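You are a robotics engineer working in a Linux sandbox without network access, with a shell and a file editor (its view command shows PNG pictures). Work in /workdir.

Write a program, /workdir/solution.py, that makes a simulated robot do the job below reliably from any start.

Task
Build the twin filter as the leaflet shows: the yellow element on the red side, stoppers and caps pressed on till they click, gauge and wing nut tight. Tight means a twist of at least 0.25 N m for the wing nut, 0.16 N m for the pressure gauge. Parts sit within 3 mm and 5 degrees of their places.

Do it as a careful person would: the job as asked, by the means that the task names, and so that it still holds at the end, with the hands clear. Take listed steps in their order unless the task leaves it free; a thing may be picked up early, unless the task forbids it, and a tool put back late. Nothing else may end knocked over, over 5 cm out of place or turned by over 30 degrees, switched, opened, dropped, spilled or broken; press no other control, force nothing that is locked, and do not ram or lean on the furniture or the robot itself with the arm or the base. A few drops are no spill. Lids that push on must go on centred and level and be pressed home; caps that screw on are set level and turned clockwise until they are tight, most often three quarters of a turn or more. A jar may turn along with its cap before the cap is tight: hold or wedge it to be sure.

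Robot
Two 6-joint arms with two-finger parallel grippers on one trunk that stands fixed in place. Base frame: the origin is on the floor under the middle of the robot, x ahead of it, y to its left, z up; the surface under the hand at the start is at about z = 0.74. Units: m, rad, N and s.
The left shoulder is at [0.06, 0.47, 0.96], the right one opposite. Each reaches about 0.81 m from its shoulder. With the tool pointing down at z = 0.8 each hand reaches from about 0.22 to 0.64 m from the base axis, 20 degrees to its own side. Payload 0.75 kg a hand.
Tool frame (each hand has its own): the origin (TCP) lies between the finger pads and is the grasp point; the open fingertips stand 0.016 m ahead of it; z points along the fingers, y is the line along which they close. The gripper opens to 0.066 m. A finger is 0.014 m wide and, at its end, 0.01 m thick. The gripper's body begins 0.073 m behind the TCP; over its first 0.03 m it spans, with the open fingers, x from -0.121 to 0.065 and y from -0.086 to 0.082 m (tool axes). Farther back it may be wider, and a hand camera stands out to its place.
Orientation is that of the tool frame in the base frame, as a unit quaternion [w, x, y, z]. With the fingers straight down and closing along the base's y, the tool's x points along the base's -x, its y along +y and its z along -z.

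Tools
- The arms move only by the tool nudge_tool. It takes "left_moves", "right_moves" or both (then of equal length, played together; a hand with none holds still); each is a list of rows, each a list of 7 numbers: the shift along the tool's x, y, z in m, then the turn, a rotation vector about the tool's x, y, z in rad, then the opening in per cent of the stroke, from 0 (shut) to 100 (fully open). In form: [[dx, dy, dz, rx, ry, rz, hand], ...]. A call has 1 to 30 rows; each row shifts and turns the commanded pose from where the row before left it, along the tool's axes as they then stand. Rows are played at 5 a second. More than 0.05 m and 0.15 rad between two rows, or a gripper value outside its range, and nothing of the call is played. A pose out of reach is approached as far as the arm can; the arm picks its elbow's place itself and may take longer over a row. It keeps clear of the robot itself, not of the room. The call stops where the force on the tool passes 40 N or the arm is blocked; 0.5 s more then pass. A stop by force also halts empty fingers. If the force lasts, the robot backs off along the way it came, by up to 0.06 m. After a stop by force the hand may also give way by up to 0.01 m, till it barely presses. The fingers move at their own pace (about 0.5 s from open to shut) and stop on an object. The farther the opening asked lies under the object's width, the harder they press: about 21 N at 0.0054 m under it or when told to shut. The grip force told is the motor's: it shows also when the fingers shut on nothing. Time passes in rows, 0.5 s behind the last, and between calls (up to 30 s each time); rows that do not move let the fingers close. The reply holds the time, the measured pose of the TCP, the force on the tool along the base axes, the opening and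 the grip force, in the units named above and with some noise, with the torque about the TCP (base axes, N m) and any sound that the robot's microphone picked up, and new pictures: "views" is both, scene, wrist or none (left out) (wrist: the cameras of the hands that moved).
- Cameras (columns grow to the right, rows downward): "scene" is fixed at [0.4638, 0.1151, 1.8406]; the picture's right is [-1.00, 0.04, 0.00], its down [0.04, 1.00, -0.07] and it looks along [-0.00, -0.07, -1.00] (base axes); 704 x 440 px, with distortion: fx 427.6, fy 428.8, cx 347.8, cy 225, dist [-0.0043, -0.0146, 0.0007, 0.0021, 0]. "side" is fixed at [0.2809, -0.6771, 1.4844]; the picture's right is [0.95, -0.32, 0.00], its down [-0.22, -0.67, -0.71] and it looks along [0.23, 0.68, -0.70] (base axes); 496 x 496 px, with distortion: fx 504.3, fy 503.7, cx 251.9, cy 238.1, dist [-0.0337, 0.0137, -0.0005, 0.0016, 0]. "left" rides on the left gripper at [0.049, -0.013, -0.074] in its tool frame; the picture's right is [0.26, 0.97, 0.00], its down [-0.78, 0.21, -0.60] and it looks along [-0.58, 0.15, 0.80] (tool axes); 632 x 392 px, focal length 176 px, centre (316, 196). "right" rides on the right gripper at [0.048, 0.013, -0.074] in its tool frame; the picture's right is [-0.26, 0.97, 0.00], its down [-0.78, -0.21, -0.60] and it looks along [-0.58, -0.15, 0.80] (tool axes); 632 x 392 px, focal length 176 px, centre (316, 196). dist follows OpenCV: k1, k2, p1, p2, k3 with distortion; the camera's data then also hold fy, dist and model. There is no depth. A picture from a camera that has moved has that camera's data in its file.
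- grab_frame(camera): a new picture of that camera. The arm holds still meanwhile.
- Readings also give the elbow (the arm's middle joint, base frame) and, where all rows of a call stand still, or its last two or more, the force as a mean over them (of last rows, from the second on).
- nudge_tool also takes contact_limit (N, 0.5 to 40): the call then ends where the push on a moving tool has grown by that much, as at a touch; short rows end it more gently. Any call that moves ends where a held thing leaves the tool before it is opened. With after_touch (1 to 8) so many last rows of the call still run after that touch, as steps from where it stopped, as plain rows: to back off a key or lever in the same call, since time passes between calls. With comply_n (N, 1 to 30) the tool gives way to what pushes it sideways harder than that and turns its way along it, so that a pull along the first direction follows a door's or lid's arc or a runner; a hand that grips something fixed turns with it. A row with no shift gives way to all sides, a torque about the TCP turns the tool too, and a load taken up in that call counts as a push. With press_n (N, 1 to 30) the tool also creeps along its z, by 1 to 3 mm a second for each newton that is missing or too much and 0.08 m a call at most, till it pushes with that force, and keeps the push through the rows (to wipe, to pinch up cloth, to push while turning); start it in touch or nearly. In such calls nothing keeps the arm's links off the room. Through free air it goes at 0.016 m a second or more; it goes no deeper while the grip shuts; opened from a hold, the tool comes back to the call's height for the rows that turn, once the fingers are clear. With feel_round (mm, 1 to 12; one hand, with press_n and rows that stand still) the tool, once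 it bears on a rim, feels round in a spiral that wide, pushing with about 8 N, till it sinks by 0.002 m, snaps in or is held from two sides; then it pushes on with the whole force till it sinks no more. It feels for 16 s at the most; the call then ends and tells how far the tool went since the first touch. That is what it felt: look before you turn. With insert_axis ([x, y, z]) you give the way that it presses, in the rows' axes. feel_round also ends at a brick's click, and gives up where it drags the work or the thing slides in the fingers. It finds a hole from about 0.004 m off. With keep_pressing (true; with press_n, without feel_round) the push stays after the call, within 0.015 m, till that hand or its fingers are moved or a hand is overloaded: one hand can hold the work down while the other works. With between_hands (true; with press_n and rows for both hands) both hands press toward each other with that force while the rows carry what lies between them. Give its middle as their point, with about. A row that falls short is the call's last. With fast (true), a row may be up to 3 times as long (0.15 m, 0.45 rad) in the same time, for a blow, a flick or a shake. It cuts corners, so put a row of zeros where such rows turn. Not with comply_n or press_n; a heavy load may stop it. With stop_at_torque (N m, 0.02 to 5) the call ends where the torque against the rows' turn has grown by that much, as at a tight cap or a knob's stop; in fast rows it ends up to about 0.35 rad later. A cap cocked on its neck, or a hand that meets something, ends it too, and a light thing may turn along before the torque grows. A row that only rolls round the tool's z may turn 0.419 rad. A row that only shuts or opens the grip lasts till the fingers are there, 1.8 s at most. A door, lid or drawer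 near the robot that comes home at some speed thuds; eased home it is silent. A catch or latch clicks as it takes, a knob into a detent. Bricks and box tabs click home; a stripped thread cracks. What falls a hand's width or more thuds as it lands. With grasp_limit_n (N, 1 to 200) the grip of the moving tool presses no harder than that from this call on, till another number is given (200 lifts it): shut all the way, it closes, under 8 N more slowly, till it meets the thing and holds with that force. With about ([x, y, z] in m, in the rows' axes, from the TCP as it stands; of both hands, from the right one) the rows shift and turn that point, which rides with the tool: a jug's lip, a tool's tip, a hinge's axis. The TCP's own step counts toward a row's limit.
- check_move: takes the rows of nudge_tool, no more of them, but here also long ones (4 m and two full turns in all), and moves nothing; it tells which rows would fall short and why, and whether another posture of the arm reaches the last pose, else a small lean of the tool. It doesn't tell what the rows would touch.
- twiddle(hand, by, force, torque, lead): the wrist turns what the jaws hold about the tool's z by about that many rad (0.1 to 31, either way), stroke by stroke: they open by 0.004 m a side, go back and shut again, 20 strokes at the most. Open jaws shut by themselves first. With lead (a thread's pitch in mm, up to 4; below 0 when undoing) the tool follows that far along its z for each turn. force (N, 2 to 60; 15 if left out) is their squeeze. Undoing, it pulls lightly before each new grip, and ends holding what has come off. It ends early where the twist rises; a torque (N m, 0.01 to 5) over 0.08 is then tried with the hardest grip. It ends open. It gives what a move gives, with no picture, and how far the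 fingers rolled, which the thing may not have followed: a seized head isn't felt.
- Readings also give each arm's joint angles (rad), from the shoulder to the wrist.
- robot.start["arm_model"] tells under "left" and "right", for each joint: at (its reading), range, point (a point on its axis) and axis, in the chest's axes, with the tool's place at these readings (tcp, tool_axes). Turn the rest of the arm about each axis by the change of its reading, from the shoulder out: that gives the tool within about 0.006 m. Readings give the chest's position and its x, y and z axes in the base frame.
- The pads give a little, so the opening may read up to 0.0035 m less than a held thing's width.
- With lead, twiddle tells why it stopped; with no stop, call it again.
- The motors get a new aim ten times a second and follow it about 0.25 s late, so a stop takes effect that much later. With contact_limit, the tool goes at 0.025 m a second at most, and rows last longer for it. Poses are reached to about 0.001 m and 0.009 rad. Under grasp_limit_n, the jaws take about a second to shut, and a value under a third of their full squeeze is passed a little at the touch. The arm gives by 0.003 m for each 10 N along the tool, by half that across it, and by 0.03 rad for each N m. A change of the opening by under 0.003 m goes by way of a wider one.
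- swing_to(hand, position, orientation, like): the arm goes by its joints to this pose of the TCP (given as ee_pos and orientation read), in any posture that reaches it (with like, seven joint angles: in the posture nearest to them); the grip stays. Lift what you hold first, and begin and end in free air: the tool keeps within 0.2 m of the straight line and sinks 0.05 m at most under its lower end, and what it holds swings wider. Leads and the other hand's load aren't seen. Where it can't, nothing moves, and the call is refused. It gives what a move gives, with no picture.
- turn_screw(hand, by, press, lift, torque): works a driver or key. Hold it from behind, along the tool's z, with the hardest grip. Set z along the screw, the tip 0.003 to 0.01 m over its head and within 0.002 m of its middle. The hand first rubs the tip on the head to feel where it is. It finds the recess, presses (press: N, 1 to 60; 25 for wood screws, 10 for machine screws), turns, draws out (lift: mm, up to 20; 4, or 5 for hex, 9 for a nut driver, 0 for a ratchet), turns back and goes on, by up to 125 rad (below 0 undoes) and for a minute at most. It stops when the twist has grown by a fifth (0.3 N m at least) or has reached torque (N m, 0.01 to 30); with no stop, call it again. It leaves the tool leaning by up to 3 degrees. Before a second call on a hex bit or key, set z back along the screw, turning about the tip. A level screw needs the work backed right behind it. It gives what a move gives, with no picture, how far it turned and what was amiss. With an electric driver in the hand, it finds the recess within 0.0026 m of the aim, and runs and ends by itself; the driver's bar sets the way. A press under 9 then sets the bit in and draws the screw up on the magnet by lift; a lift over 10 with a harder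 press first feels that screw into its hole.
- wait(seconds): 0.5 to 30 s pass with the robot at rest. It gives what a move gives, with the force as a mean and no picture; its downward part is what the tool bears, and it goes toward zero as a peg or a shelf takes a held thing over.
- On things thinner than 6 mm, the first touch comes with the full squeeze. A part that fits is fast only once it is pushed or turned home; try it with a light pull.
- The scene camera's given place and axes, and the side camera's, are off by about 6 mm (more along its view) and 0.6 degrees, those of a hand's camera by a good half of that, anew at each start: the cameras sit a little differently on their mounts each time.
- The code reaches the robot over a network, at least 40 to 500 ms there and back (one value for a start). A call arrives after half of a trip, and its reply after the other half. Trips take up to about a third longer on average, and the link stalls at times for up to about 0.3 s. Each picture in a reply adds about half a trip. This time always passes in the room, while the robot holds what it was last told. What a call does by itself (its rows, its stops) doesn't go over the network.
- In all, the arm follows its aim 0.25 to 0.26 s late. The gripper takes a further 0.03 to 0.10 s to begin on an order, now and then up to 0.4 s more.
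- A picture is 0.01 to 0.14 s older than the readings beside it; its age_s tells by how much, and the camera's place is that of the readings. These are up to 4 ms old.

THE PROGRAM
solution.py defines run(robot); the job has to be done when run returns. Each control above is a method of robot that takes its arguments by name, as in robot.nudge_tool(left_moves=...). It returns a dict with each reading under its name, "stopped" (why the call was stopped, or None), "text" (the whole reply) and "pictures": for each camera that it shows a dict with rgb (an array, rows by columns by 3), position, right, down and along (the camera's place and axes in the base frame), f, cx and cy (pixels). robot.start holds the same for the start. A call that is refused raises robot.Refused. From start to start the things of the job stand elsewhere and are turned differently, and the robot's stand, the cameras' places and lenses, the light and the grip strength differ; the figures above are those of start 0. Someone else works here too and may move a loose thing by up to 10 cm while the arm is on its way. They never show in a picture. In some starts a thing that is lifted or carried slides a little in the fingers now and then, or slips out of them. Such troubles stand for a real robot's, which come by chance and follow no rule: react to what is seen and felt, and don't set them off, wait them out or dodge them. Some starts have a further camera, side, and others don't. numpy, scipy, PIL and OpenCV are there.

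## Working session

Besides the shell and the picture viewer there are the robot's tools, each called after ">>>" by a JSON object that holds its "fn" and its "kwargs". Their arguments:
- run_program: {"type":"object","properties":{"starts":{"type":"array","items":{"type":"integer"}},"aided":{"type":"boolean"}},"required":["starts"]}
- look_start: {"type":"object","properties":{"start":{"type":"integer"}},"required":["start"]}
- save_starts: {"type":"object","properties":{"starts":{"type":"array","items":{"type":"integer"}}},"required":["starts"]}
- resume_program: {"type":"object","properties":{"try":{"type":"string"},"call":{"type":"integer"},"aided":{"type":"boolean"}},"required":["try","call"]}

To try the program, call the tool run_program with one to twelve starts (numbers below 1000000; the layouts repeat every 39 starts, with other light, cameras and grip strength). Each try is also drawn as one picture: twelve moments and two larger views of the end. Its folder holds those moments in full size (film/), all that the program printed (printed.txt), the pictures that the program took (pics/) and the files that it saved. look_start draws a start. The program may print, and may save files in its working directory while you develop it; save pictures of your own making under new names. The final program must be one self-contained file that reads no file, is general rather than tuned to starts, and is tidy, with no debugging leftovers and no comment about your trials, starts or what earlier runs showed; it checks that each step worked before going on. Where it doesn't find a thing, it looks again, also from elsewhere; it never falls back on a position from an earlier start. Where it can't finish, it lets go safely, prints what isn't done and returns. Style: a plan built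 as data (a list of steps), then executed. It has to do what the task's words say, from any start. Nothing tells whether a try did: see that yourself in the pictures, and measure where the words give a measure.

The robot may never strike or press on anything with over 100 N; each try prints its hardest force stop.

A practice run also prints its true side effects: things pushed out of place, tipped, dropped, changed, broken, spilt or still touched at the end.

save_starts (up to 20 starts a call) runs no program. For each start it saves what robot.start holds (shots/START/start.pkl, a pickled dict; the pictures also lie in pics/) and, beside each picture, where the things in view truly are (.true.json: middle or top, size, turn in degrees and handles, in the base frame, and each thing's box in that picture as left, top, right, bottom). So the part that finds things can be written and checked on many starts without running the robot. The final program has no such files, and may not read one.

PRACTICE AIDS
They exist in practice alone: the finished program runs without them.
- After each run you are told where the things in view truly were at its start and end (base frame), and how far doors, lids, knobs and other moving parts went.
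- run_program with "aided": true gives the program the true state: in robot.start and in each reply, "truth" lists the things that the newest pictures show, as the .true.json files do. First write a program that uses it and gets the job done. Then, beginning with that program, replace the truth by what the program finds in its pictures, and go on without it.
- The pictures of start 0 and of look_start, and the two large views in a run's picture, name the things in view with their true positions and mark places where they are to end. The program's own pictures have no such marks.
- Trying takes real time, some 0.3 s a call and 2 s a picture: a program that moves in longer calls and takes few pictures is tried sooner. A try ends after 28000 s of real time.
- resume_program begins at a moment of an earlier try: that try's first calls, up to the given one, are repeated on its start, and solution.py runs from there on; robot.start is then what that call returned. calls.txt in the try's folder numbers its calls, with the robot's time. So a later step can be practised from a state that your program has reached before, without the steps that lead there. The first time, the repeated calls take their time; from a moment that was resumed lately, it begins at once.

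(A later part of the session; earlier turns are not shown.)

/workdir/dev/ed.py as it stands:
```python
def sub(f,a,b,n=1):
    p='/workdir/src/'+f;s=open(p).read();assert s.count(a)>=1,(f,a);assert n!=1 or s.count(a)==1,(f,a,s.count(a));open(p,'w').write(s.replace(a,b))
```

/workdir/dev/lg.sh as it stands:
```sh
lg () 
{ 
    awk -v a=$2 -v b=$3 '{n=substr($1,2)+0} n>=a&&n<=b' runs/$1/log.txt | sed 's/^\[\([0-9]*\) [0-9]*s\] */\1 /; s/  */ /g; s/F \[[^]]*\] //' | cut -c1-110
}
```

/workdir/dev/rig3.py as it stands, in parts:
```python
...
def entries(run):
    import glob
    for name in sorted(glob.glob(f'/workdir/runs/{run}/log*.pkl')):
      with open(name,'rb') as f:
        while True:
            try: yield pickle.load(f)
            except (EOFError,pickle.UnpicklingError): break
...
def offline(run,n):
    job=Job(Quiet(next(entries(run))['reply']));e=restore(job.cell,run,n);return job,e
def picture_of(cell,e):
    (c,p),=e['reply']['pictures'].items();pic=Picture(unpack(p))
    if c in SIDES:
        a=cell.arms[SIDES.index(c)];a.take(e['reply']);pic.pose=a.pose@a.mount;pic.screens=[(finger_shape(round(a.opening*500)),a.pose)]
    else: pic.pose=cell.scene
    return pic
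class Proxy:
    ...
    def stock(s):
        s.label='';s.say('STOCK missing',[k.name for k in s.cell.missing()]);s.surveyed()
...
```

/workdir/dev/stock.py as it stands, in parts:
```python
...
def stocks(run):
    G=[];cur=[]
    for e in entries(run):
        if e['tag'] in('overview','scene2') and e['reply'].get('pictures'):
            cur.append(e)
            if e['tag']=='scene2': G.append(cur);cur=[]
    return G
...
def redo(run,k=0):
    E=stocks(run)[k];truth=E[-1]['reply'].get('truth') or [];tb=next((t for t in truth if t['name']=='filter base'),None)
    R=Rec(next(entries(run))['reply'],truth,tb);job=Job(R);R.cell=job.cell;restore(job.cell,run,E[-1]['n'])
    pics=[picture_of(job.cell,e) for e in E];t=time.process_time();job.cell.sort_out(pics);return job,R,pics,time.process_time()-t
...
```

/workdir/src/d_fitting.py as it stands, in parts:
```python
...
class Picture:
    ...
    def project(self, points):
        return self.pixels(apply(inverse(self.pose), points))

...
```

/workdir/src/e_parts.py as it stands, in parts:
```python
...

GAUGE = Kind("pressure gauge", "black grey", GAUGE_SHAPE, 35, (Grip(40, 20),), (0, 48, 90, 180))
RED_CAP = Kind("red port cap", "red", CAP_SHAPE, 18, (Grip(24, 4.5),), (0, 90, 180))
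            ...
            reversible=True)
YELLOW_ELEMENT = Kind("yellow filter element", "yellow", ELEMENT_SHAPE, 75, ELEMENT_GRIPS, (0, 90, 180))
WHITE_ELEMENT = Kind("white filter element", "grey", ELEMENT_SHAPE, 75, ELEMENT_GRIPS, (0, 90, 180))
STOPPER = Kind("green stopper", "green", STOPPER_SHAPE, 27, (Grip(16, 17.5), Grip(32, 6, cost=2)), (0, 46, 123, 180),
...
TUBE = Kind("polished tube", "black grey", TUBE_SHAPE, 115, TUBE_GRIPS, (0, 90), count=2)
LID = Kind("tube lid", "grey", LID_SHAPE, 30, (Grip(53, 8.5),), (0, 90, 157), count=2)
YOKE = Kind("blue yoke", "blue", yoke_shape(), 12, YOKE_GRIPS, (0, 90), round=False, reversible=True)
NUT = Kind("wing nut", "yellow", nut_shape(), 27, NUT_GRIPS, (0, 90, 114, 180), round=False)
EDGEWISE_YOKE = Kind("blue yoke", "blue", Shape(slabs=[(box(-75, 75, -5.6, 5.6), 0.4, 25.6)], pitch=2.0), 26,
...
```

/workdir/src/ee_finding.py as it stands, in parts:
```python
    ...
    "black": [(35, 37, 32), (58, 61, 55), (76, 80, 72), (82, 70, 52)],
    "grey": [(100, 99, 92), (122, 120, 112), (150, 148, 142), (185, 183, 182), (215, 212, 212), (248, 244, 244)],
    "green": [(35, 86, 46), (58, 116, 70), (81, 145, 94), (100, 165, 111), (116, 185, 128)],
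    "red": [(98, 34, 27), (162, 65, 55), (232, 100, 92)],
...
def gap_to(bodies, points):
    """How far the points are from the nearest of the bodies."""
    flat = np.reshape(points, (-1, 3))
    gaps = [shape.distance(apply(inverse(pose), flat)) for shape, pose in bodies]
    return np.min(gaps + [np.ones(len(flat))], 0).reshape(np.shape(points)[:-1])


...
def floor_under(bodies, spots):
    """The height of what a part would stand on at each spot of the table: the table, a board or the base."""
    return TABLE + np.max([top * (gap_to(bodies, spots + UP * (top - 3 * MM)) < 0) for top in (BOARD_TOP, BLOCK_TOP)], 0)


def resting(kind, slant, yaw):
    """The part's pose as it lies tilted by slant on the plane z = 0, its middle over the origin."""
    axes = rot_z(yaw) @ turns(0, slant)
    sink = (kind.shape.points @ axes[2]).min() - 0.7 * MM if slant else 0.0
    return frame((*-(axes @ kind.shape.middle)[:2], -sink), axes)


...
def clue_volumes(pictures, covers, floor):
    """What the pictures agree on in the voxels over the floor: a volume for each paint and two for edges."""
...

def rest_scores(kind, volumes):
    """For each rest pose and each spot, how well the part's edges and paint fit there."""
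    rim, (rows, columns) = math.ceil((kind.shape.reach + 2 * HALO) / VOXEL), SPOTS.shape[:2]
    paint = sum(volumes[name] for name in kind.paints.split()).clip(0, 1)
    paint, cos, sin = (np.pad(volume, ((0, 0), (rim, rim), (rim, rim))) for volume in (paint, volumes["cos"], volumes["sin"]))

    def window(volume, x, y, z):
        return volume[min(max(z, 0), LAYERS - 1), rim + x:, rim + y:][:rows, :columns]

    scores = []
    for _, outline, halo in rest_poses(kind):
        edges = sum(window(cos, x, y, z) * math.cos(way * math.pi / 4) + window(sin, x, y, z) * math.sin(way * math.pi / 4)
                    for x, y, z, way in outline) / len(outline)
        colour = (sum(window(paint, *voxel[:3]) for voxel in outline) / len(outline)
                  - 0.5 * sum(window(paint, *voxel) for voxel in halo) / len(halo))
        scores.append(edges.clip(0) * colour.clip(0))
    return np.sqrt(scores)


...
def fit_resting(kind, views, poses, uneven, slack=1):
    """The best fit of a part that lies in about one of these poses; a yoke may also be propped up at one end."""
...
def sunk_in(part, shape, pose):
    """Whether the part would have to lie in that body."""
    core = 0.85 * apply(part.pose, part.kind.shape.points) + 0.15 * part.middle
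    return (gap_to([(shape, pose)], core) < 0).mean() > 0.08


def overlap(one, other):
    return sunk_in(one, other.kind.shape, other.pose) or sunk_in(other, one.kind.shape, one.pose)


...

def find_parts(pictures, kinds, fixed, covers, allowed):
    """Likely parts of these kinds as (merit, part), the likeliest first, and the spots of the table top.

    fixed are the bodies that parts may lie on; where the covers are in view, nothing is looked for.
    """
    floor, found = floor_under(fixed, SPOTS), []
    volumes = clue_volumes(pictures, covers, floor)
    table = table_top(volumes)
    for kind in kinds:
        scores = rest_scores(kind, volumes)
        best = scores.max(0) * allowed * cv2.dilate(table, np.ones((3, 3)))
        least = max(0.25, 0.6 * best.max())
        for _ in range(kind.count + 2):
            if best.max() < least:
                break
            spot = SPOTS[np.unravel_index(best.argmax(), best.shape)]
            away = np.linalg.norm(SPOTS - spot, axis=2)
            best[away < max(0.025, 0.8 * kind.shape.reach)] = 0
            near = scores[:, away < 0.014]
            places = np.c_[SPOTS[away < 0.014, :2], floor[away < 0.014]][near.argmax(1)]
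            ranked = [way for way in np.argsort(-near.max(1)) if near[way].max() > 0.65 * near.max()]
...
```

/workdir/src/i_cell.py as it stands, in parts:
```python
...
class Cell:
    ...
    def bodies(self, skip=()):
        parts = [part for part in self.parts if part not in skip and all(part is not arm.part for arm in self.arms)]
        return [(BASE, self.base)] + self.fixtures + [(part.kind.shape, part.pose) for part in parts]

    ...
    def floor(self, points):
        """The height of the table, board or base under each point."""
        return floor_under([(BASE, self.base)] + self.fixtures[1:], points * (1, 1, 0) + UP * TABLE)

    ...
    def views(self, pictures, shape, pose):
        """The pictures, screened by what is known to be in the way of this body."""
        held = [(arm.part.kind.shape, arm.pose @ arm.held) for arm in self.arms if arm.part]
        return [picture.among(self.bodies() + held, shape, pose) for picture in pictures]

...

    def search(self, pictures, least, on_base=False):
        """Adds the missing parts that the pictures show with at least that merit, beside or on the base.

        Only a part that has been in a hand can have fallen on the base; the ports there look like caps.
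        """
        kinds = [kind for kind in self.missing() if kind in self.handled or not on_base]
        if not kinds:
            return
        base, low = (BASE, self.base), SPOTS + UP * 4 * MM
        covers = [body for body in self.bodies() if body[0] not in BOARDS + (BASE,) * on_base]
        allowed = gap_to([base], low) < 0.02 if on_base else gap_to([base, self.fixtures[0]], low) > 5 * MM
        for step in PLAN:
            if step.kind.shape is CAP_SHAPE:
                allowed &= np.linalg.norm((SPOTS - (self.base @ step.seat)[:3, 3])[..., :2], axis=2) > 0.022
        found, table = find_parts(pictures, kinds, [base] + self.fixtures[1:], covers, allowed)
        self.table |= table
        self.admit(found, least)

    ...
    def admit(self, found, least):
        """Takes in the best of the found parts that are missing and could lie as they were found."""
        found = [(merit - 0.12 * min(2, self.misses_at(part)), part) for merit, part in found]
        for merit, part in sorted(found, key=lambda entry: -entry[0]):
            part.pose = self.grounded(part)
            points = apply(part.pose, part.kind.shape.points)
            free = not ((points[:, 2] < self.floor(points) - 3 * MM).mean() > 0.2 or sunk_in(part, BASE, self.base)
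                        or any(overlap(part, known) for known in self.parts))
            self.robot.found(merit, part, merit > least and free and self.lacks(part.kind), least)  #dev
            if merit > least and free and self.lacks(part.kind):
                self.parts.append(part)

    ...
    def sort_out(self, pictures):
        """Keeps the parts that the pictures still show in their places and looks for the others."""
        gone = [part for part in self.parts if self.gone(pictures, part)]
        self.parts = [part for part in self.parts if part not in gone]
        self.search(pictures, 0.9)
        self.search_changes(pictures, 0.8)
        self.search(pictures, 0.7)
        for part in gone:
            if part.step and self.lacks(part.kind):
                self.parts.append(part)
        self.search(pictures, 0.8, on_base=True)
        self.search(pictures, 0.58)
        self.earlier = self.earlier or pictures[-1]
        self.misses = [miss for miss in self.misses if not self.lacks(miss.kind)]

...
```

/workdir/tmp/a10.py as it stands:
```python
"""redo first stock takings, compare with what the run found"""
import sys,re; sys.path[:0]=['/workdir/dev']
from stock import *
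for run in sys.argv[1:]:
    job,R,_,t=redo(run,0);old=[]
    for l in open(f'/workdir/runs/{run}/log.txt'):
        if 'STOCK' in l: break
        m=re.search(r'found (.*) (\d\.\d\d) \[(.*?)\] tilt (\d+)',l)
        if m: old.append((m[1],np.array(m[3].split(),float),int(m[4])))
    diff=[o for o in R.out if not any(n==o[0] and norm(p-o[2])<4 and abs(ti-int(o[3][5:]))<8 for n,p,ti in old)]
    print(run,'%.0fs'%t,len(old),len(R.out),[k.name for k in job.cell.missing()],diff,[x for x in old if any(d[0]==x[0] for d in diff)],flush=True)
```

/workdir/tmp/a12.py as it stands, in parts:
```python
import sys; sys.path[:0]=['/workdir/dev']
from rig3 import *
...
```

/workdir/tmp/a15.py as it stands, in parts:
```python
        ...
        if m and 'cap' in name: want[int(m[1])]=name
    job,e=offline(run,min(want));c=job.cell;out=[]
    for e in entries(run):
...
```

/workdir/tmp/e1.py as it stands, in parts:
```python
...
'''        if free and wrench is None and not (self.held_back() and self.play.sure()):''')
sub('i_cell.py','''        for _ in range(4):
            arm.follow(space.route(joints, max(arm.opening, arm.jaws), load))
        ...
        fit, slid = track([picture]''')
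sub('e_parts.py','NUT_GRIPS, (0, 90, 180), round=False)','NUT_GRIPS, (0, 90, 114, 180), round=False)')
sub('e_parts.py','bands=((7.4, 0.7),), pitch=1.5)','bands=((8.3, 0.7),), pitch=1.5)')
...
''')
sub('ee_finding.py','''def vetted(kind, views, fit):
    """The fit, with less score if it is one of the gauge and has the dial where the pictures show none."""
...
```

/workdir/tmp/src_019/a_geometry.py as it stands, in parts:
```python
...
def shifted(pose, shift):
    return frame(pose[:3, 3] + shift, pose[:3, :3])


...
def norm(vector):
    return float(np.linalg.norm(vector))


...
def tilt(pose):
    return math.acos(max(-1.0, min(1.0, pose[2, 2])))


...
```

```bash
cd /workdir; sed -i 's/^    job,e=offline(run,min(want))/    if not want: continue\n    job,e=offline(run,min(want))/' tmp/a15.py; cd dev; python ../tmp/a15.py 2>&1 | cut -c1-330 | tail -16
```

```text
018_start43 573:0.9 575:0.8 605:0.9 607:0.9 table [ 196. -720.] [816. 648.]
018_start49 268:0.9 270:0.9 313:0.9 315:0.9 table [ 196. -644.] [816. 716.]
018_start50 269:0.9 271:0.9 310:0.9 312:0.9 table [ 252. -696.] [816. 704.]
018_start52 257:0.9 259:0.9 291:0.9 293:0.9 table [ 192. -720.] [816. 644.]
018_start53 275:0.9 277:0.9 313:0.8 315:0.8 table [ 248. -696.] [816. 700.]
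018_start78 318:0.9 320:0.8 352:0.9 354:0.8 table [ 296. -652.] [816. 716.]
019_start15 140:0.9 142:0.8 169:0.9 171:0.9 table [ 196. -720.] [816. 652.]
019_start17 90:0.9 92:0.9 151:0.9!RLOW 170:0.9 172:0.9 236:0.9 238:0.8 271:-0.9!R 273:-0.9!R 460:-0.9!R 462:-1.0!R 622:-0.9!R 624:-1.0!R 787:-0.9!R 789:-1.0!R 823:0.5!R(t63)LOW 844:0.9 846:0.8 table [ 196. -648.] [816. 716.]
019_start19 89:0.9 91:0.8 130:0.9 132:0.9 table [ 248. -700.] [816. 700.]
019_start20 96:0.9 98:0.7 130:0.9 132:1.0 172:0.9 174:0.9 328:-0.9!R 330:-0.9!R 489:-0.9!R 491:-0.9!R 523:-0.9!R 525:-0.9!R 557:0.9 559:0.9 594:0.0!R(t88) 596:0.0(t88) 617:0.0(t90) 619:0.0(t90) table [ 192. -548.] [816. 716.]
019_start21 165:0.9 167:0.9 200:0.9 202:0.9 237:0.9 239:0.9 280:0.9 282:0.9 316:0.9 318:0.9 table [ 244. -720.] [816. 652.]
019_start22 89:0.9!RLOW 134:0.8 136:0.9 168:0.9 170:0.9 table [ 244. -704.] [816. 696.]
019_start23 98:0.9 100:0.9 137:0.9 139:0.9 178:0.9 180:0.9 215:0.9!R 220:0.0(t88) 222:0.0(t88) table [ 200. -652.] [816. 716.]
019_start25 92:0.9 94:0.9 134:0.9 136:0.9 table [ 200. -652.] [816. 716.]
019_start26 127:0.9 129:0.9 157:0.8 159:0.9 table [ 196. -652.] [816. 716.]
019_start28 184:0.8 186:0.8 221:0.9 223:0.8 table [ 248. -720.] [816. 648.]
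```

```bash
cd /workdir; cat > tmp/e2.py <<'E'
import sys; sys.path[:0]=['/workdir/dev']
from ed import sub
sub('i_cell.py','''            free = not ((points[:, 2] < self.floor(points) - 3 * MM).mean() > 0.2 or sunk_in(part, BASE, self.base)
                        or any(overlap(part, known) for known in self.parts))
''','''            off_table = np.linalg.norm((SPOTS[self.table] - part.middle)[:, :2], axis=1).min(initial=1) > 0.03
            free = not (off_table or (points[:, 2] < self.floor(points) - 3 * MM).mean() > 0.2
                        or sunk_in(part, BASE, self.base) or any(overlap(part, known) for known in self.parts))
''')
E
python tmp/e2.py; cat tmp/plan.py; cat tmp/a12.py; source dev/lg.sh; grep -n "nut\|STOCK" runs/019_start26/log.txt | cut -c1-150 | head -30
```

```text
import sys,json; sys.path[:0]=['/workdir/dev','/workdir/src']
from data import *
from l_job import *
def layout(n):
    s=pickle.load(open(f'shots/{n}/start.pkl','rb'));T=json.load(open(f'shots/{n}/pics/000_scene.true.json'))['things']
    for c in('left','right','side'):
        try: U=json.load(open(f'shots/{n}/pics/000_{c}.true.json'))['things']
        except FileNotFoundError: continue
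        T+=[u for u in U if not any(t['name']==u['name'] and t['centre']==u['centre'] for t in T)]
    cell=Cell(R0(s));cell.base=truth_pose(T[0])
    f=f'tmp/fix{n}.pkl'
    if not os.path.exists(f):
        pic=Picture(s['pictures']['scene']);seen=locate([pic],BASE,cell.base,spread(12,1),tries=3000).pose
        pickle.dump([upright(cell.base@inverse(seen)@scan(pic,sh,a,(-120*DEG,-60*DEG),4).pose) for sh,a in((LEAFLET,(.54,.88,-.3,.3)),(BOARDS[0],(.24,.56,.08,.48)),(BOARDS[1],(.24,.56,-.48,-.08)))],open(f,'wb'))
    cell.fixtures=list(zip((LEAFLET,*BOARDS),pickle.load(open(f,'rb'))))
    for a in cell.arms: a.read=cell.parked(a)
    for t in T[1:]:
        k=K[t['name']];P=frame(np.array(t['centre'])-UP*k.height*MM/2,rot_z(t['yaw']*DEG));P[2,3]=max(P[2,3],TABLE)
        if t['tilt']>40: P=shifted(resting(k,t['tilt']*DEG,t['yaw']*DEG),(*t['centre'][:2],TABLE+(.009 if t['foot_top_z'][0]>.745 else 0)))
        cell.parts.append(as_part(k,[],Fit(P,spread(1,1),1,1)))
    cell.table=SPOTS[...,0]>pickle.load(open('tmp/edge.pkl','rb'))[n]
    return cell
def sim(n,upto=99):
    cell=layout(n);pl=Planner(cell);out=[];t0=time.process_time()
    for i,st in enumerate(PLAN[:upto]):
        if not any(p.kind.name==st.kind.name for p in cell.loose()): out.append('-');continue
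        for k in range(6):
            try: m=pl.next_move(st)
            except Lost as e: out.append(f"FAIL({e})");break
            if not np.isfinite(m.cost): out.append(f'FAIL({st.kind.name})');break
            if m.part.kind is EDGEWISE_YOKE: out.append('topple%.0f'%m.cost);m.part.kind=YOKE;continue
            if m.place is None:
                m.part.step,m.part.on_base=st,st.seat;cell.move_base(cell.base);out.append(m.arm.side[0]+'%.0f'%m.cost);break
            out.append('[%s%s %s %.0f]'%('' if m.part.kind is st.kind else 'BLOCK ',m.part.kind.name.split()[-1],m.arm.side[0],m.cost));m.part.pose=m.place
    print(n,'%.0fs'%(time.process_time()-t0),*out,flush=True)
    return cell,pl
if __name__=='__main__':
  for n in map(int,sys.argv[1:]): sim(n)
import sys; sys.path[:0]=['/workdir/dev']
from rig3 import *
np.set_printoptions(precision=1)
job,e=offline('019_start28',866);c=job.cell;pl=job.planner
p=[p for p in c.loose()][0];a=c.arms[1]
pk=pl.picks(a,NUT,p.pose,[p]);print(dict(zip((LEANS/DEG).round()[np.isfinite(pk[0])],pk[0][np.isfinite(pk[0])].round(1))))
for slant in(0,90,114):
  for (place,cr),_ in zip(pl.free_places(p,slant,[a]),range(6)):
    t=pl.picks(a,NUT,place,[p]);print(slant,(place[:2,3]*1e3).round(),(LEANS/DEG).round()[np.isfinite(t[0])])
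32:[58 198s] STOCK missing ['wing nut']
46:[96 332s]   found wing nut 0.85 [286. -27. 788.] tilt 140 true-est [ 174. -306.  -35.] tilt 0 WRONG
47:[96 332s] STOCK missing []
173:[217 585s]   weak wing nut 0.25 117/212 None true-est [ 173. -305.  -35.] tilt 0 WRONG
174:[217 585s] TROUBLE the wing nut seems to have moved
176:[235 647s]   weak wing nut 0.26 549/212 None true-est [ 174. -305.  -35.] tilt 0 WRONG
177:[235 647s] STOCK missing ['wing nut']
191:[271 765s]   found wing nut 0.80 [375.  85. 798.] tilt 167 true-est [  84. -418.  -46.] tilt 0 WRONG
192:[271 765s] STOCK missing []
196:[273 801s]   weak wing nut 0.13 109/212 None true-est [  84. -418.  -46.] tilt 0 WRONG
197:[273 801s] TROUBLE the wing nut seems to have moved
199:[292 861s] STOCK missing []
613:[698 1662s] STOCK missing []
669:[749 1759s] TROUBLE no hand can get at the wing nut
671:[765 1804s] STOCK missing ['wing nut']
672:[765 1804s] TROUBLE no wing nut is in sight
674:[782 1865s]   found wing nut 0.79 [ 462. -332.  753.] tilt 1 true-est [-2. -1.  0.] tilt 0
675:[782 1865s] STOCK missing []
676:[782 1865s] MOVE screw on the wing nut | right wing nut cost 2.5  cpu 349
700:[810 1932s] DONE screw on the wing nut true [-0.6 -0.5  6.7] tilt 0 ([0.331, 0.036], -102.0)
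```

```bash
cd /workdir; cat > tmp/a16.py <<'E'
import sys; sys.path[:0]=['/workdir/dev']
from stock import *
class R2(Rec):
    def found(s,merit,part,take,least):
        if part.kind is NUT: print('%.2f'%merit,(part.middle*1e3).round(),'tilt %.0f'%(tilt(part.pose)/DEG),take,least)
import stock;stock.Rec=R2
job,R,pics,t=stock.redo('019_start26',0)
P=np.array([.462,-.332,.753]);tiles=[]
for p in pics:
    u,v=p.project(P).round().astype(int)
    if 0<u<p.width and 0<v<p.height:
        im=cv2.copyMakeBorder(p.rgb,40,40,40,40,0)[v:v+80,u:u+80];tiles.append(cv2.resize(im,None,fx=3,fy=3,interpolation=cv2.INTER_CUBIC))
cv2.imwrite('/workdir/tmp/c.png',np.hstack(tiles)[:,:,::-1])
E
cd dev; python ../tmp/a16.py
```

```text
0.66 [218. 281. 750.] tilt 90 False 0.9
0.55 [204. 302. 755.] tilt 179 False 0.9
```

View /workdir/tmp/c.png

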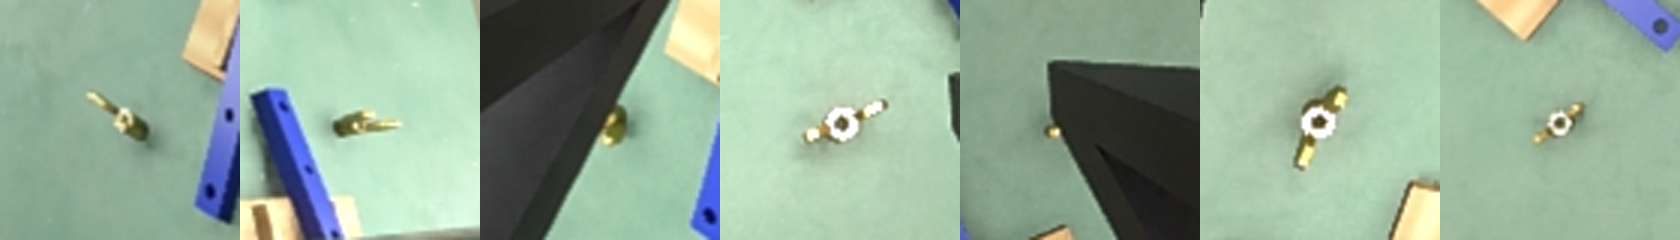

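```bash
cd /workdir; cat > tmp/e3.py <<'E'
import sys; sys.path[:0]=['/workdir/dev']
from ed import sub
sub('ee_finding.py','''(215, 212, 212), (248, 244, 244)],
''','''(215, 212, 212)],
    "white": [(248, 244, 244), (250, 245, 210)],
''')
sub('e_parts.py','"black grey"','"black grey white"',2)
sub('e_parts.py','"white filter element", "grey"','"white filter element", "grey white"')
sub('e_parts.py','"tube lid", "grey"','"tube lid", "grey white"')
sub('e_parts.py','"wing nut", "yellow"','"wing nut", "yellow white"')
sub('e_parts.py','"yellow filter element", "yellow"','"yellow filter element", "yellow"')
E
python tmp/e3.py; cd dev; python ../tmp/a16.py; python ../tmp/a10.py $(cd ../runs; ls -d 018_* 019_* ) 2>&1 | cut -c1-250
```

```text
0.65 [225. 281. 749.] tilt 89 False 0.9
0.52 [342. 218. 755.] tilt 164 False 0.9
0.49 [ 383. -288.  750.] tilt 83 False 0.9
0.52 [342. 218. 755.] tilt 164 False 0.7
0.48 [ 382. -288.  750.] tilt 80 False 0.7
0.44 [ 332. -301.  753.] tilt 163 False 0.7
0.52 [342. 218. 755.] tilt 164 False 0.58
0.48 [ 382. -288.  750.] tilt 80 False 0.58
0.44 [ 332. -301.  753.] tilt 163 False 0.58
Still running in the background as job /tmp/bash_jobs.1000/c8bb5393346a (pid 4117).
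```

```bash
cd /workdir; cat /tmp/bash_jobs.1000/c8bb5393346a/stdout | tail -22; cat > tmp/a17.py <<'E'
import sys; sys.path[:0]=['/workdir/dev']
from stock import *
run='019_start26';E=stocks(run)[0];job,e=offline(run,E[-1]['n']);c=job.cell;pics=[picture_of(c,e) for e in E]
fixed=[(BASE,c.base)]+c.fixtures[1:];covers=[b for b in c.bodies() if b[0] not in BOARDS]
V=clue_volumes(pics,covers,floor_under(fixed,SPOTS));S=rest_scores(NUT,V);P=np.array([.462,-.332,.74]);near=np.linalg.norm(SPOTS-P,axis=2)<.01
print(S[:,near].max(),S.max(),S[:,near].max(1).argmax())
i,j=np.round((P-SPOTS[0,0])[:2]/VOXEL).astype(int)
for k in('yellow','white','wood','mat','grey'): print(k);print((V[k][[3,6],i-2:i+3,j-7:j+8]*9).round().astype(int).reshape(-1,15)[[1,2,3,6,7,8]])
E
cd dev; python ../tmp/a17.py
```

```text
0.65 [225. 281. 749.] tilt 89 False 0.9
0.52 [342. 218. 755.] tilt 164 False 0.9
0.49 [ 383. -288.  750.] tilt 83 False 0.9
0.52 [342. 218. 755.] tilt 164 False 0.7
0.48 [ 382. -288.  750.] tilt 80 False 0.7
0.44 [ 332. -301.  753.] tilt 163 False 0.7
0.52 [342. 218. 755.] tilt 164 False 0.58
0.48 [ 382. -288.  750.] tilt 80 False 0.58
0.44 [ 332. -301.  753.] tilt 163 False 0.58
0.2423118 0.5237775 3
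yellow
[[0 0 0 2 2 1 0 0 0 0 0 0 0 0 0]
 [0 0 0 0 0 0 0 0 0 0 3 3 0 0 0]
 [0 0 0 0 0 0 0 0 0 0 0 1 1 0 0]
 [0 0 2 1 1 0 0 0 0 0 0 0 0 0 0]
 [0 0 2 1 0 0 0 0 0 0 0 0 0 0 0]
 [0 0 0 0 0 0 0 0 2 2 1 1 0 0 0]]
white
[[0 2 2 1 0 2 2 1 1 1 1 5 2 1 2]
 [0 0 0 0 1 3 3 1 2 3 2 5 3 2 2]
 [0 0 0 0 0 1 2 2 2 2 0 4 0 2 0]
 [0 3 4 6 0 2 2 1 1 1 1 3 0 0 0]
 [0 0 0 0 1 3 2 1 2 4 5 6 6 1 0]
 [0 0 0 0 0 1 2 2 2 3 2 3 6 0 0]]
wood
[[0 0 4 6 8 5 0 1 1 0 3 3 3 1 0]
 [0 0 0 0 3 1 0 1 1 6 8 6 3 2 0]
 [0 0 0 0 0 0 0 0 0 2 5 4 3 2 0]
 [0 1 4 8 8 3 0 0 0 0 3 2 0 0 0]
 [0 0 1 5 4 1 1 0 4 7 6 6 1 0 0]
 [0 0 0 0 0 0 0 0 2 5 5 5 2 0 0]]
mat
[[8 8 5 2 0 0 0 0 2 2 6 7 7 8 8]
 [8 8 8 7 4 0 0 0 0 0 0 1 4 6 6]
 [8 8 8 7 6 3 1 1 1 2 4 5 6 5 8]
 [8 7 3 0 0 0 1 1 2 7 7 8 8 8 8]
 [8 8 6 4 2 1 0 1 1 2 2 2 6 8 8]
 [8 8 7 5 4 3 2 1 2 3 3 3 1 8 8]]
grey
[[1 4 5 5 2 8 8 8 8 8 8 7 6 4 2]
 [0 1 4 4 5 8 8 8 8 6 3 3 5 5 4]
 [0 0 1 3 4 7 8 8 8 7 6 5 5 4 3]
 [3 4 4 4 5 8 8 8 8 7 7 6 3 1 0]
 [0 2 4 3 7 7 8 8 8 8 7 6 7 7 1]
 [0 1 2 3 7 7 8 8 8 4 4 4 6 5 2]]
```

```bash
cd /workdir; kill -- -$(cat /tmp/bash_jobs.1000/c8bb5393346a/pid); cat > tmp/e4.py <<'E'
import sys; sys.path[:0]=['/workdir/dev']
from ed import sub
sub('ee_finding.py','''(215, 212, 212)],
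    "white": [(248, 244, 244), (250, 245, 210)],
''','''(215, 212, 212), (248, 244, 244)],
''')
sub('e_parts.py','"black grey white"','"black grey"',2)
sub('e_parts.py','"grey white"','"grey"',2)
sub('e_parts.py','"yellow white"','"yellow"')
sub('ee_finding.py','''def rest_scores(kind, volumes):
    """For each rest pose and each spot, how well the part's edges and paint fit there."""''','''def rest_scores(kind, volumes, glare):
    """For each rest pose and each spot, how well the part's edges and paint fit there; glare pales the paint."""''')
sub('ee_finding.py','''for name in kind.paints.split()).clip(0, 1)''','''for name in {*kind.paints.split(), *("grey", "wood") * glare}).clip(0, 1)''')
sub('ee_finding.py','def find_parts(pictures, kinds, fixed, covers, allowed):','def find_parts(pictures, kinds, fixed, covers, allowed, glare):')
sub('ee_finding.py','rest_scores(kind, volumes)\n','rest_scores(kind, volumes, glare)\n')
sub('ee_finding.py','for _ in range(kind.count + 2):','for _ in range(kind.count + 2 + 3 * glare):')
sub('i_cell.py','def search(self, pictures, least, on_base=False):','def search(self, pictures, least, on_base=False, glare=False):')
sub('i_cell.py','covers, allowed)\n','covers, allowed, glare)\n')
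sub('i_cell.py','''        self.search(pictures, 0.58)
''','''        self.search(pictures, 0.78, glare=True)
        self.search(pictures, 0.58)
''')
E
python tmp/e4.py; cd dev; time python ../tmp/a16.py
```

```text
0.66 [218. 281. 750.] tilt 90 False 0.9
0.55 [204. 302. 755.] tilt 179 False 0.9
0.83 [ 364. -224.  759.] tilt 86 False 0.78
0.80 [ 357. -234.  757.] tilt 104 False 0.78
0.69 [380. 371. 755.] tilt 83 False 0.78
0.64 [382. 228. 758.] tilt 90 False 0.78
0.59 [483.  59. 749.] tilt 112 False 0.78
0.59 [392. 301. 762.] tilt 171 False 0.78
real	0m47.602s
user	0m46.639s
sys	0m0.658s
```

```bash
cd /workdir; cat > tmp/a17.py <<'E'
import sys; sys.path[:0]=['/workdir/dev']
from stock import *
import stock
run='019_start26';job,R,pics,t=stock.redo(run,0);c=job.cell
fixed=[(BASE,c.base)]+c.fixtures[1:];covers=[b for b in c.bodies() if b[0] not in BOARDS];fl=floor_under(fixed,SPOTS)
V=clue_volumes(pics,covers,fl);P=np.array([.462,-.332,.74]);near=np.linalg.norm(SPOTS-P,axis=2)<.01
def show(S,name):
    B=S.max(0)*(gap_to([(BASE,c.base),c.fixtures[0]],SPOTS+UP*4*MM)>5*MM);o=[]
    for _ in range(5):
        s=SPOTS[np.unravel_index(B.argmax(),B.shape)];o.append(('%.2f'%B.max(),(s[:2]*1e3).round().tolist()));B[np.linalg.norm(SPOTS-s,axis=2)<.025]=0
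    print(name,'true %.2f'%S[:,near].max(),o)
show(rest_scores(NUT,V,False),'plain');show(rest_scores(NUT,V,True),'glare')
W=dict(V);W['yellow']=V['yellow']+(V['wood']+V['grey'])*(fl<TABLE+MM)*(gap_to(fixed,SPOTS+UP*4*MM)>.012)+V['grey']*(fl>TABLE+MM);show(rest_scores(NUT,W,False),'mixed')
pose=shifted(resting(NUT,0,0),P);v=c.views(pics,NUT.shape,pose);f=fit_resting(NUT,v,[shifted(resting(NUT,0,y),P) for y in np.arange(0,3.1,.3)],False);print(f.score,f.count,f.pose[:3,3],tilt(f.pose))
E
cd dev; python ../tmp/a17.py
```

```text
plain true 0.10 [('0.24', [224.0, 300.0]), ('0.24', [288.0, 252.0]), ('0.22', [360.0, 240.0]), ('0.19', [220.0, 268.0]), ('0.17', [272.0, 344.0])]
glare true 0.51 [('0.63', [368.0, 228.0]), ('0.59', [348.0, -240.0]), ('0.59', [388.0, 300.0]), ('0.58', [344.0, -212.0]), ('0.58', [384.0, 364.0])]
mixed true 0.51 [('0.58', [500.0, 56.0]), ('0.52', [628.0, -8.0]), ('0.51', [464.0, -332.0]), ('0.47', [636.0, -288.0]), ('0.46', [344.0, -236.0])]
0.6342993215775258 812 [ 0.5 -0.3  0.7] 0.006963738872578367
```

```bash
cd /workdir; cat > tmp/e5.py <<'E'
import sys; sys.path[:0]=['/workdir/dev']
from ed import sub
sub('i_cell.py','''        for step in PLAN:
            if step.kind.shape is CAP_SHAPE:''','''        if glare:
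            allowed &= gap_to([base] + self.fixtures, low) > 0.015
        for step in PLAN:
            if step.kind.shape is CAP_SHAPE:''')
sub('i_cell.py','''        Only a part that has been in a hand can have fallen on the base; the ports there look like caps.
''','''        Only a part that has been in a hand can have fallen on the base; the ports there look like caps.
        With glare, pale paint counts too, but only on the mat.
''')
E
python tmp/e5.py; cd dev; python ../tmp/a16.py; source lg.sh; cd ..; grep -n "tube\|TROUBLE\|DROP\|STOCK" runs/019_start21/log.txt | cut -d: -f2- | cut -c1-130 | sed -n '1,200p' | awk -F'[][ ]' '$2>700' | head -70
```

```text
0.66 [218. 281. 750.] tilt 90 False 0.9
0.55 [204. 302. 755.] tilt 179 False 0.9
1.06 [ 637. -293.  749.] tilt 90 False 0.78
0.89 [ 462. -332.  754.] tilt 0 True 0.78
0.78 [ 640. -302.  748.] tilt 112 False 0.78
0.77 [624.  -8. 749.] tilt 113 False 0.78
0.59 [483.  59. 749.] tilt 112 False 0.78
0.47 [483.  56. 748.] tilt 114 False 0.78
[702 1654s]   found polished tube 0.85 [476. 108. 766.] tilt 89 true-est [ 2. -0. -1.] tilt 90
[702 1654s] STOCK missing []
[702 1654s] MOVE set a tube on the red side | right polished tube cost 1.4  cpu 326
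[714 1708s] DROP go polished tube [492. -18. 975.]
[716 1712s] TROUBLE dropped on purpose
[740 1785s]   found polished tube 0.81 [589. -22. 766.] tilt 90 true-est [ 2. -2. -1.] tilt 90
[740 1785s] STOCK missing []
[740 1785s] MOVE set a tube on the red side | left polished tube cost 3.0  cpu 370
[803 1909s] DONE set a tube on the red side true [-0.3 -0.8 -0.3] tilt 0 ([0.42, -0.049], -91.0)
[805 1915s] MOVE set a tube on the blue side | right polished tube cost 7.8 ('to', array([ 524., -499.])) cpu 419
[830 1989s] DONE set a tube on the blue side true [-116.3   -0.8   -0.3] tilt 0 ([0.42, -0.049], -91.0)
[832 1993s] MOVE set a tube on the blue side | right polished tube cost 2.5  cpu 423
[836 2004s] TROUBLE the polished tube is not where it was
[854 2059s] STOCK missing ['polished tube']
[854 2059s] MOVE set a tube on the blue side | right blue yoke cost 6.8 ('to', array([ 564., -532.])) cpu 482
[880 2134s] DONE set a tube on the blue side true [-116.3   -0.8   -0.3] tilt 0 ([0.42, -0.049], -91.0)
[882 2138s] TROUBLE no polished tube is in sight
[900 2195s]   found polished tube 0.60 [411. 173. 772.] tilt 99 true-est [  28. -162.   60.] tilt 0 WRONG
[900 2195s] STOCK missing []
[900 2195s] MOVE set a tube on the blue side | left polished tube cost 3.9  cpu 535
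[902 2231s] TROUBLE the polished tube is not where it was
[921 2281s] STOCK missing ['polished tube']
[921 2281s] TROUBLE no polished tube is in sight
[939 2365s] STOCK missing ['polished tube']
[939 2365s] TROUBLE no polished tube is in sight
[958 2456s] STOCK missing ['polished tube']
[958 2456s] TROUBLE no polished tube is in sight
[975 2536s]   found polished tube 0.66 [ 460. -677.  766.] tilt 90 true-est [-3. -2. -1.] tilt 90
[975 2536s] STOCK missing []
[975 2536s] MOVE set a tube on the blue side | right polished tube cost 2.2  cpu 749
[1015 2631s] DONE set a tube on the blue side true [ 0.7  1.2 -0.3] tilt 0 ([0.42, -0.049], -91.0)
[1018 2641s] MOVE put a lid on the red side | right tube lid cost 1.2  cpu 755
[1046 2697s] MOVE put a lid on the blue side | right tube lid cost 1.2  cpu 759
```

```bash
cd /workdir; cat > tmp/a18.py <<'E'
import sys; sys.path[:0]=['/workdir/dev']
from rig3 import *
run,name=sys.argv[1:3];a,b=map(int,sys.argv[3:5])
for e in entries(run):
    if e['n']>b: break
    if e['n']>=a:
        r=e['reply'];T=[(np.round(np.array(t['centre'])*1e3).tolist(),t['tilt']) for t in r.get('truth') or [] if name in t['name']]
        print(e['n'],'%.0f'%r.get('t',0),[(s[0],np.round(np.array(r[s+'_ee_pos'])*1e3).tolist(),round(r[s+'_opening']*1e3)) for s in SIDES if s+'_moves' in e['args']],T)
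E
cd dev; python ../tmp/a18.py 019_start21 tube 820 838 | sed 's/, (\[[^]]*\], 0\(\.0\)*)//g; s/\.0//g' | cut -c1-150; source lg.sh; cd ..; lg 019_start21 820 838
```

```text
820 1971 [('r', [599, -33, 816], 49)] [([438, 9, 832], 0), ([591, -25, 809], 90)]
821 1976 [('r', [568, -544, 800], 49)] [([438, 9, 832], 0), ([561, -541, 786], 91)]
822 1977 [('r', [568, -544, 800], 49)] [([438, 9, 832], 0), ([561, -541, 786], 91)]
823 1979 [('r', [570, -545, 790], 49)] [([438, 9, 832], 0), ([562, -540, 776], 90)]
824 1980 [('r', [570, -544, 785], 49)] [([438, 9, 832], 0), ([563, -540, 772], 90)]
825 1982 [('r', [571, -543, 784], 49)] [([438, 9, 832], 0), ([564, -540, 770], 90)]
826 1983 [('r', [571, -544, 779], 49)] [([438, 9, 832], 0), ([563, -541, 766], 90)]
827 1984 [('r', [570, -545, 778], 49)] [([438, 9, 832], 0), ([564, -541, 765], 90)]
828 1985 [('r', [570, -545, 777], 49)] [([438, 9, 832], 0), ([564, -541, 765], 90)]
829 1987 [('r', [570, -545, 777], 60)] [([438, 9, 832], 0), ([567, -537, 765], 90)]
830 1989 [('r', [571, -544, 823], 60)] [([438, 9, 832], 0), ([568, -536, 765], 90)]
831 1993 [('r', [210, -577, 1120], 60)] [([438, 9, 832], 0), ([568, -536, 765], 90)]
832 0 [] [([438, 9, 832], 0), ([568, -536, 765], 90)]
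833 2000 [('r', [593, -570, 847], 62)] [([438, 9, 832], 0), ([568, -536, 765], 90)]
834 2000 [('r', [594, -570, 847], 62)] [([438, 9, 832], 0), ([568, -536, 765], 90)]
835 2003 [('r', [602, -563, 815], 62)] [([438, 9, 832], 0), ([568, -536, 765], 90)]
836 2004 [('r', [602, -563, 815], 62)] [([438, 9, 832], 0), ([568, -536, 765], 90)]
837 2009 [('r', [210, -580, 1120], 62)] [([438, 9, 832], 0), ([568, -536, 765], 90)]
838 0 [] [([438, 9, 832], 0), ([568, -536, 765], 90)]
820 held 0.45 181 False [ 1.3 2.1 3.5 0.5 -1.1 1.6] op 49.1
822 held 0.43 177 False [ 1.7 2.2 2.7 0.6 -0.6 1.7] op 49.1
824 to 5 [ 0.3 4.9 -0.9] tilt 0.4 op 49.1 
825 to 2 [1.4 4. 0. ] tilt 0.3 op 49.1 
826 to -1 [-0.5 -0.8 0.6] tilt 0.1 op 49.1 
827 to -4 [-0.5 -2.2 0.5] tilt 0.2 op 48.7 
830 DONE set a tube on the blue side true [-116.3 -0.8 -0.3] tilt 0 ([0.42, -0.049], -91.0)
832 MOVE set a tube on the blue side | right polished tube cost 2.5 cpu 423
832 grasp 0 lean 90 az 12 cost 2.5 raised 0.0
834 sight 0.36 110 sur 7 False [ 5.4 4.3 -0.5 0.4 0.5 0.3]
834 grasp 0 lean 90 az 12 cost 2.6 raised 0.0
836 sight 0.31 102 sur 0 False [ 0.1 0.3 -0.1 -0. -0.1 -0.1]
836 TROUBLE the polished tube is not where it was
838 scene base 0.78 [-0. 0. -0.1 -0. 0. -0. ]
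```

```bash
cd /workdir; cat dev/pics.py | head -40; cd dev; python pics.py plain 019_start21 834 836
```

```text
"""python dev/pics.py run n1 n2 ... : wrist/scene pictures nearest to these calls, with the known parts drawn in"""
from rig3 import *
def draw(im,pic,shape,pose,col,k):
    for u in visible_edges(pic,shape,pose)[1]: cv2.circle(im,tuple(np.round((u+.5)*k-.5).astype(int)),1,col,-1)
def tile(run,n,k=1.5,over=True,crop=None):
    for e in entries(run):
        if e['n']>=n and e['reply'].get('pictures') and e['n']>0: break
    job,_=offline(run,e['n']);cell=job.cell;pic=picture_of(cell,e);im=cv2.resize(pic.rgb[:,:,::-1],None,fx=k,fy=k,interpolation=cv2.INTER_CUBIC)
    if over:
        for p in cell.parts:
            held=[a for a in cell.arms if a.part is p];P=held[0].pose@held[0].held if held else p.pose
            draw(im,cell.views([pic],p.kind.shape,P)[0],p.kind.shape,P,(0,0,255) if held else (255,0,255),k)
        for shape,P in cell.fixtures[1:]+[(BASE,cell.base)]: draw(im,cell.views([pic],shape,P)[0],shape,P,(255,0,0),k)
    if crop: x,y,w,h=[int(v*k) for v in crop];im=im[y:y+h,x:x+w].copy()
    cv2.putText(im,f"{run} {e['n']}",(5,18),0,.6,(0,255,255),2);return im
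def sheet(tiles,cols=2):
    H,W=max(t.shape[0] for t in tiles),max(t.shape[1] for t in tiles);tiles=[np.pad(t,((0,H-t.shape[0]),(0,W-t.shape[1]),(0,0))) for t in tiles]
    while len(tiles)%cols: tiles.append(tiles[0]*0)
    cv2.imwrite('/workdir/tmp/c.png',np.vstack([np.hstack(tiles[i:i+cols]) for i in range(0,len(tiles),cols)]))
if __name__=='__main__':
    T=[];run=None;over=True;k=1.25;crop=None
    for a in sys.argv[1:]:
        if a=='plain': over=False
        elif a=='zoom': k,crop=2.6,(200,100,240,200)
        elif 'start' in a: run=a
        else: T.append(tile(run,int(a),k,over,crop))
    sheet(T,3 if crop else 2);print('ok')
ok
```

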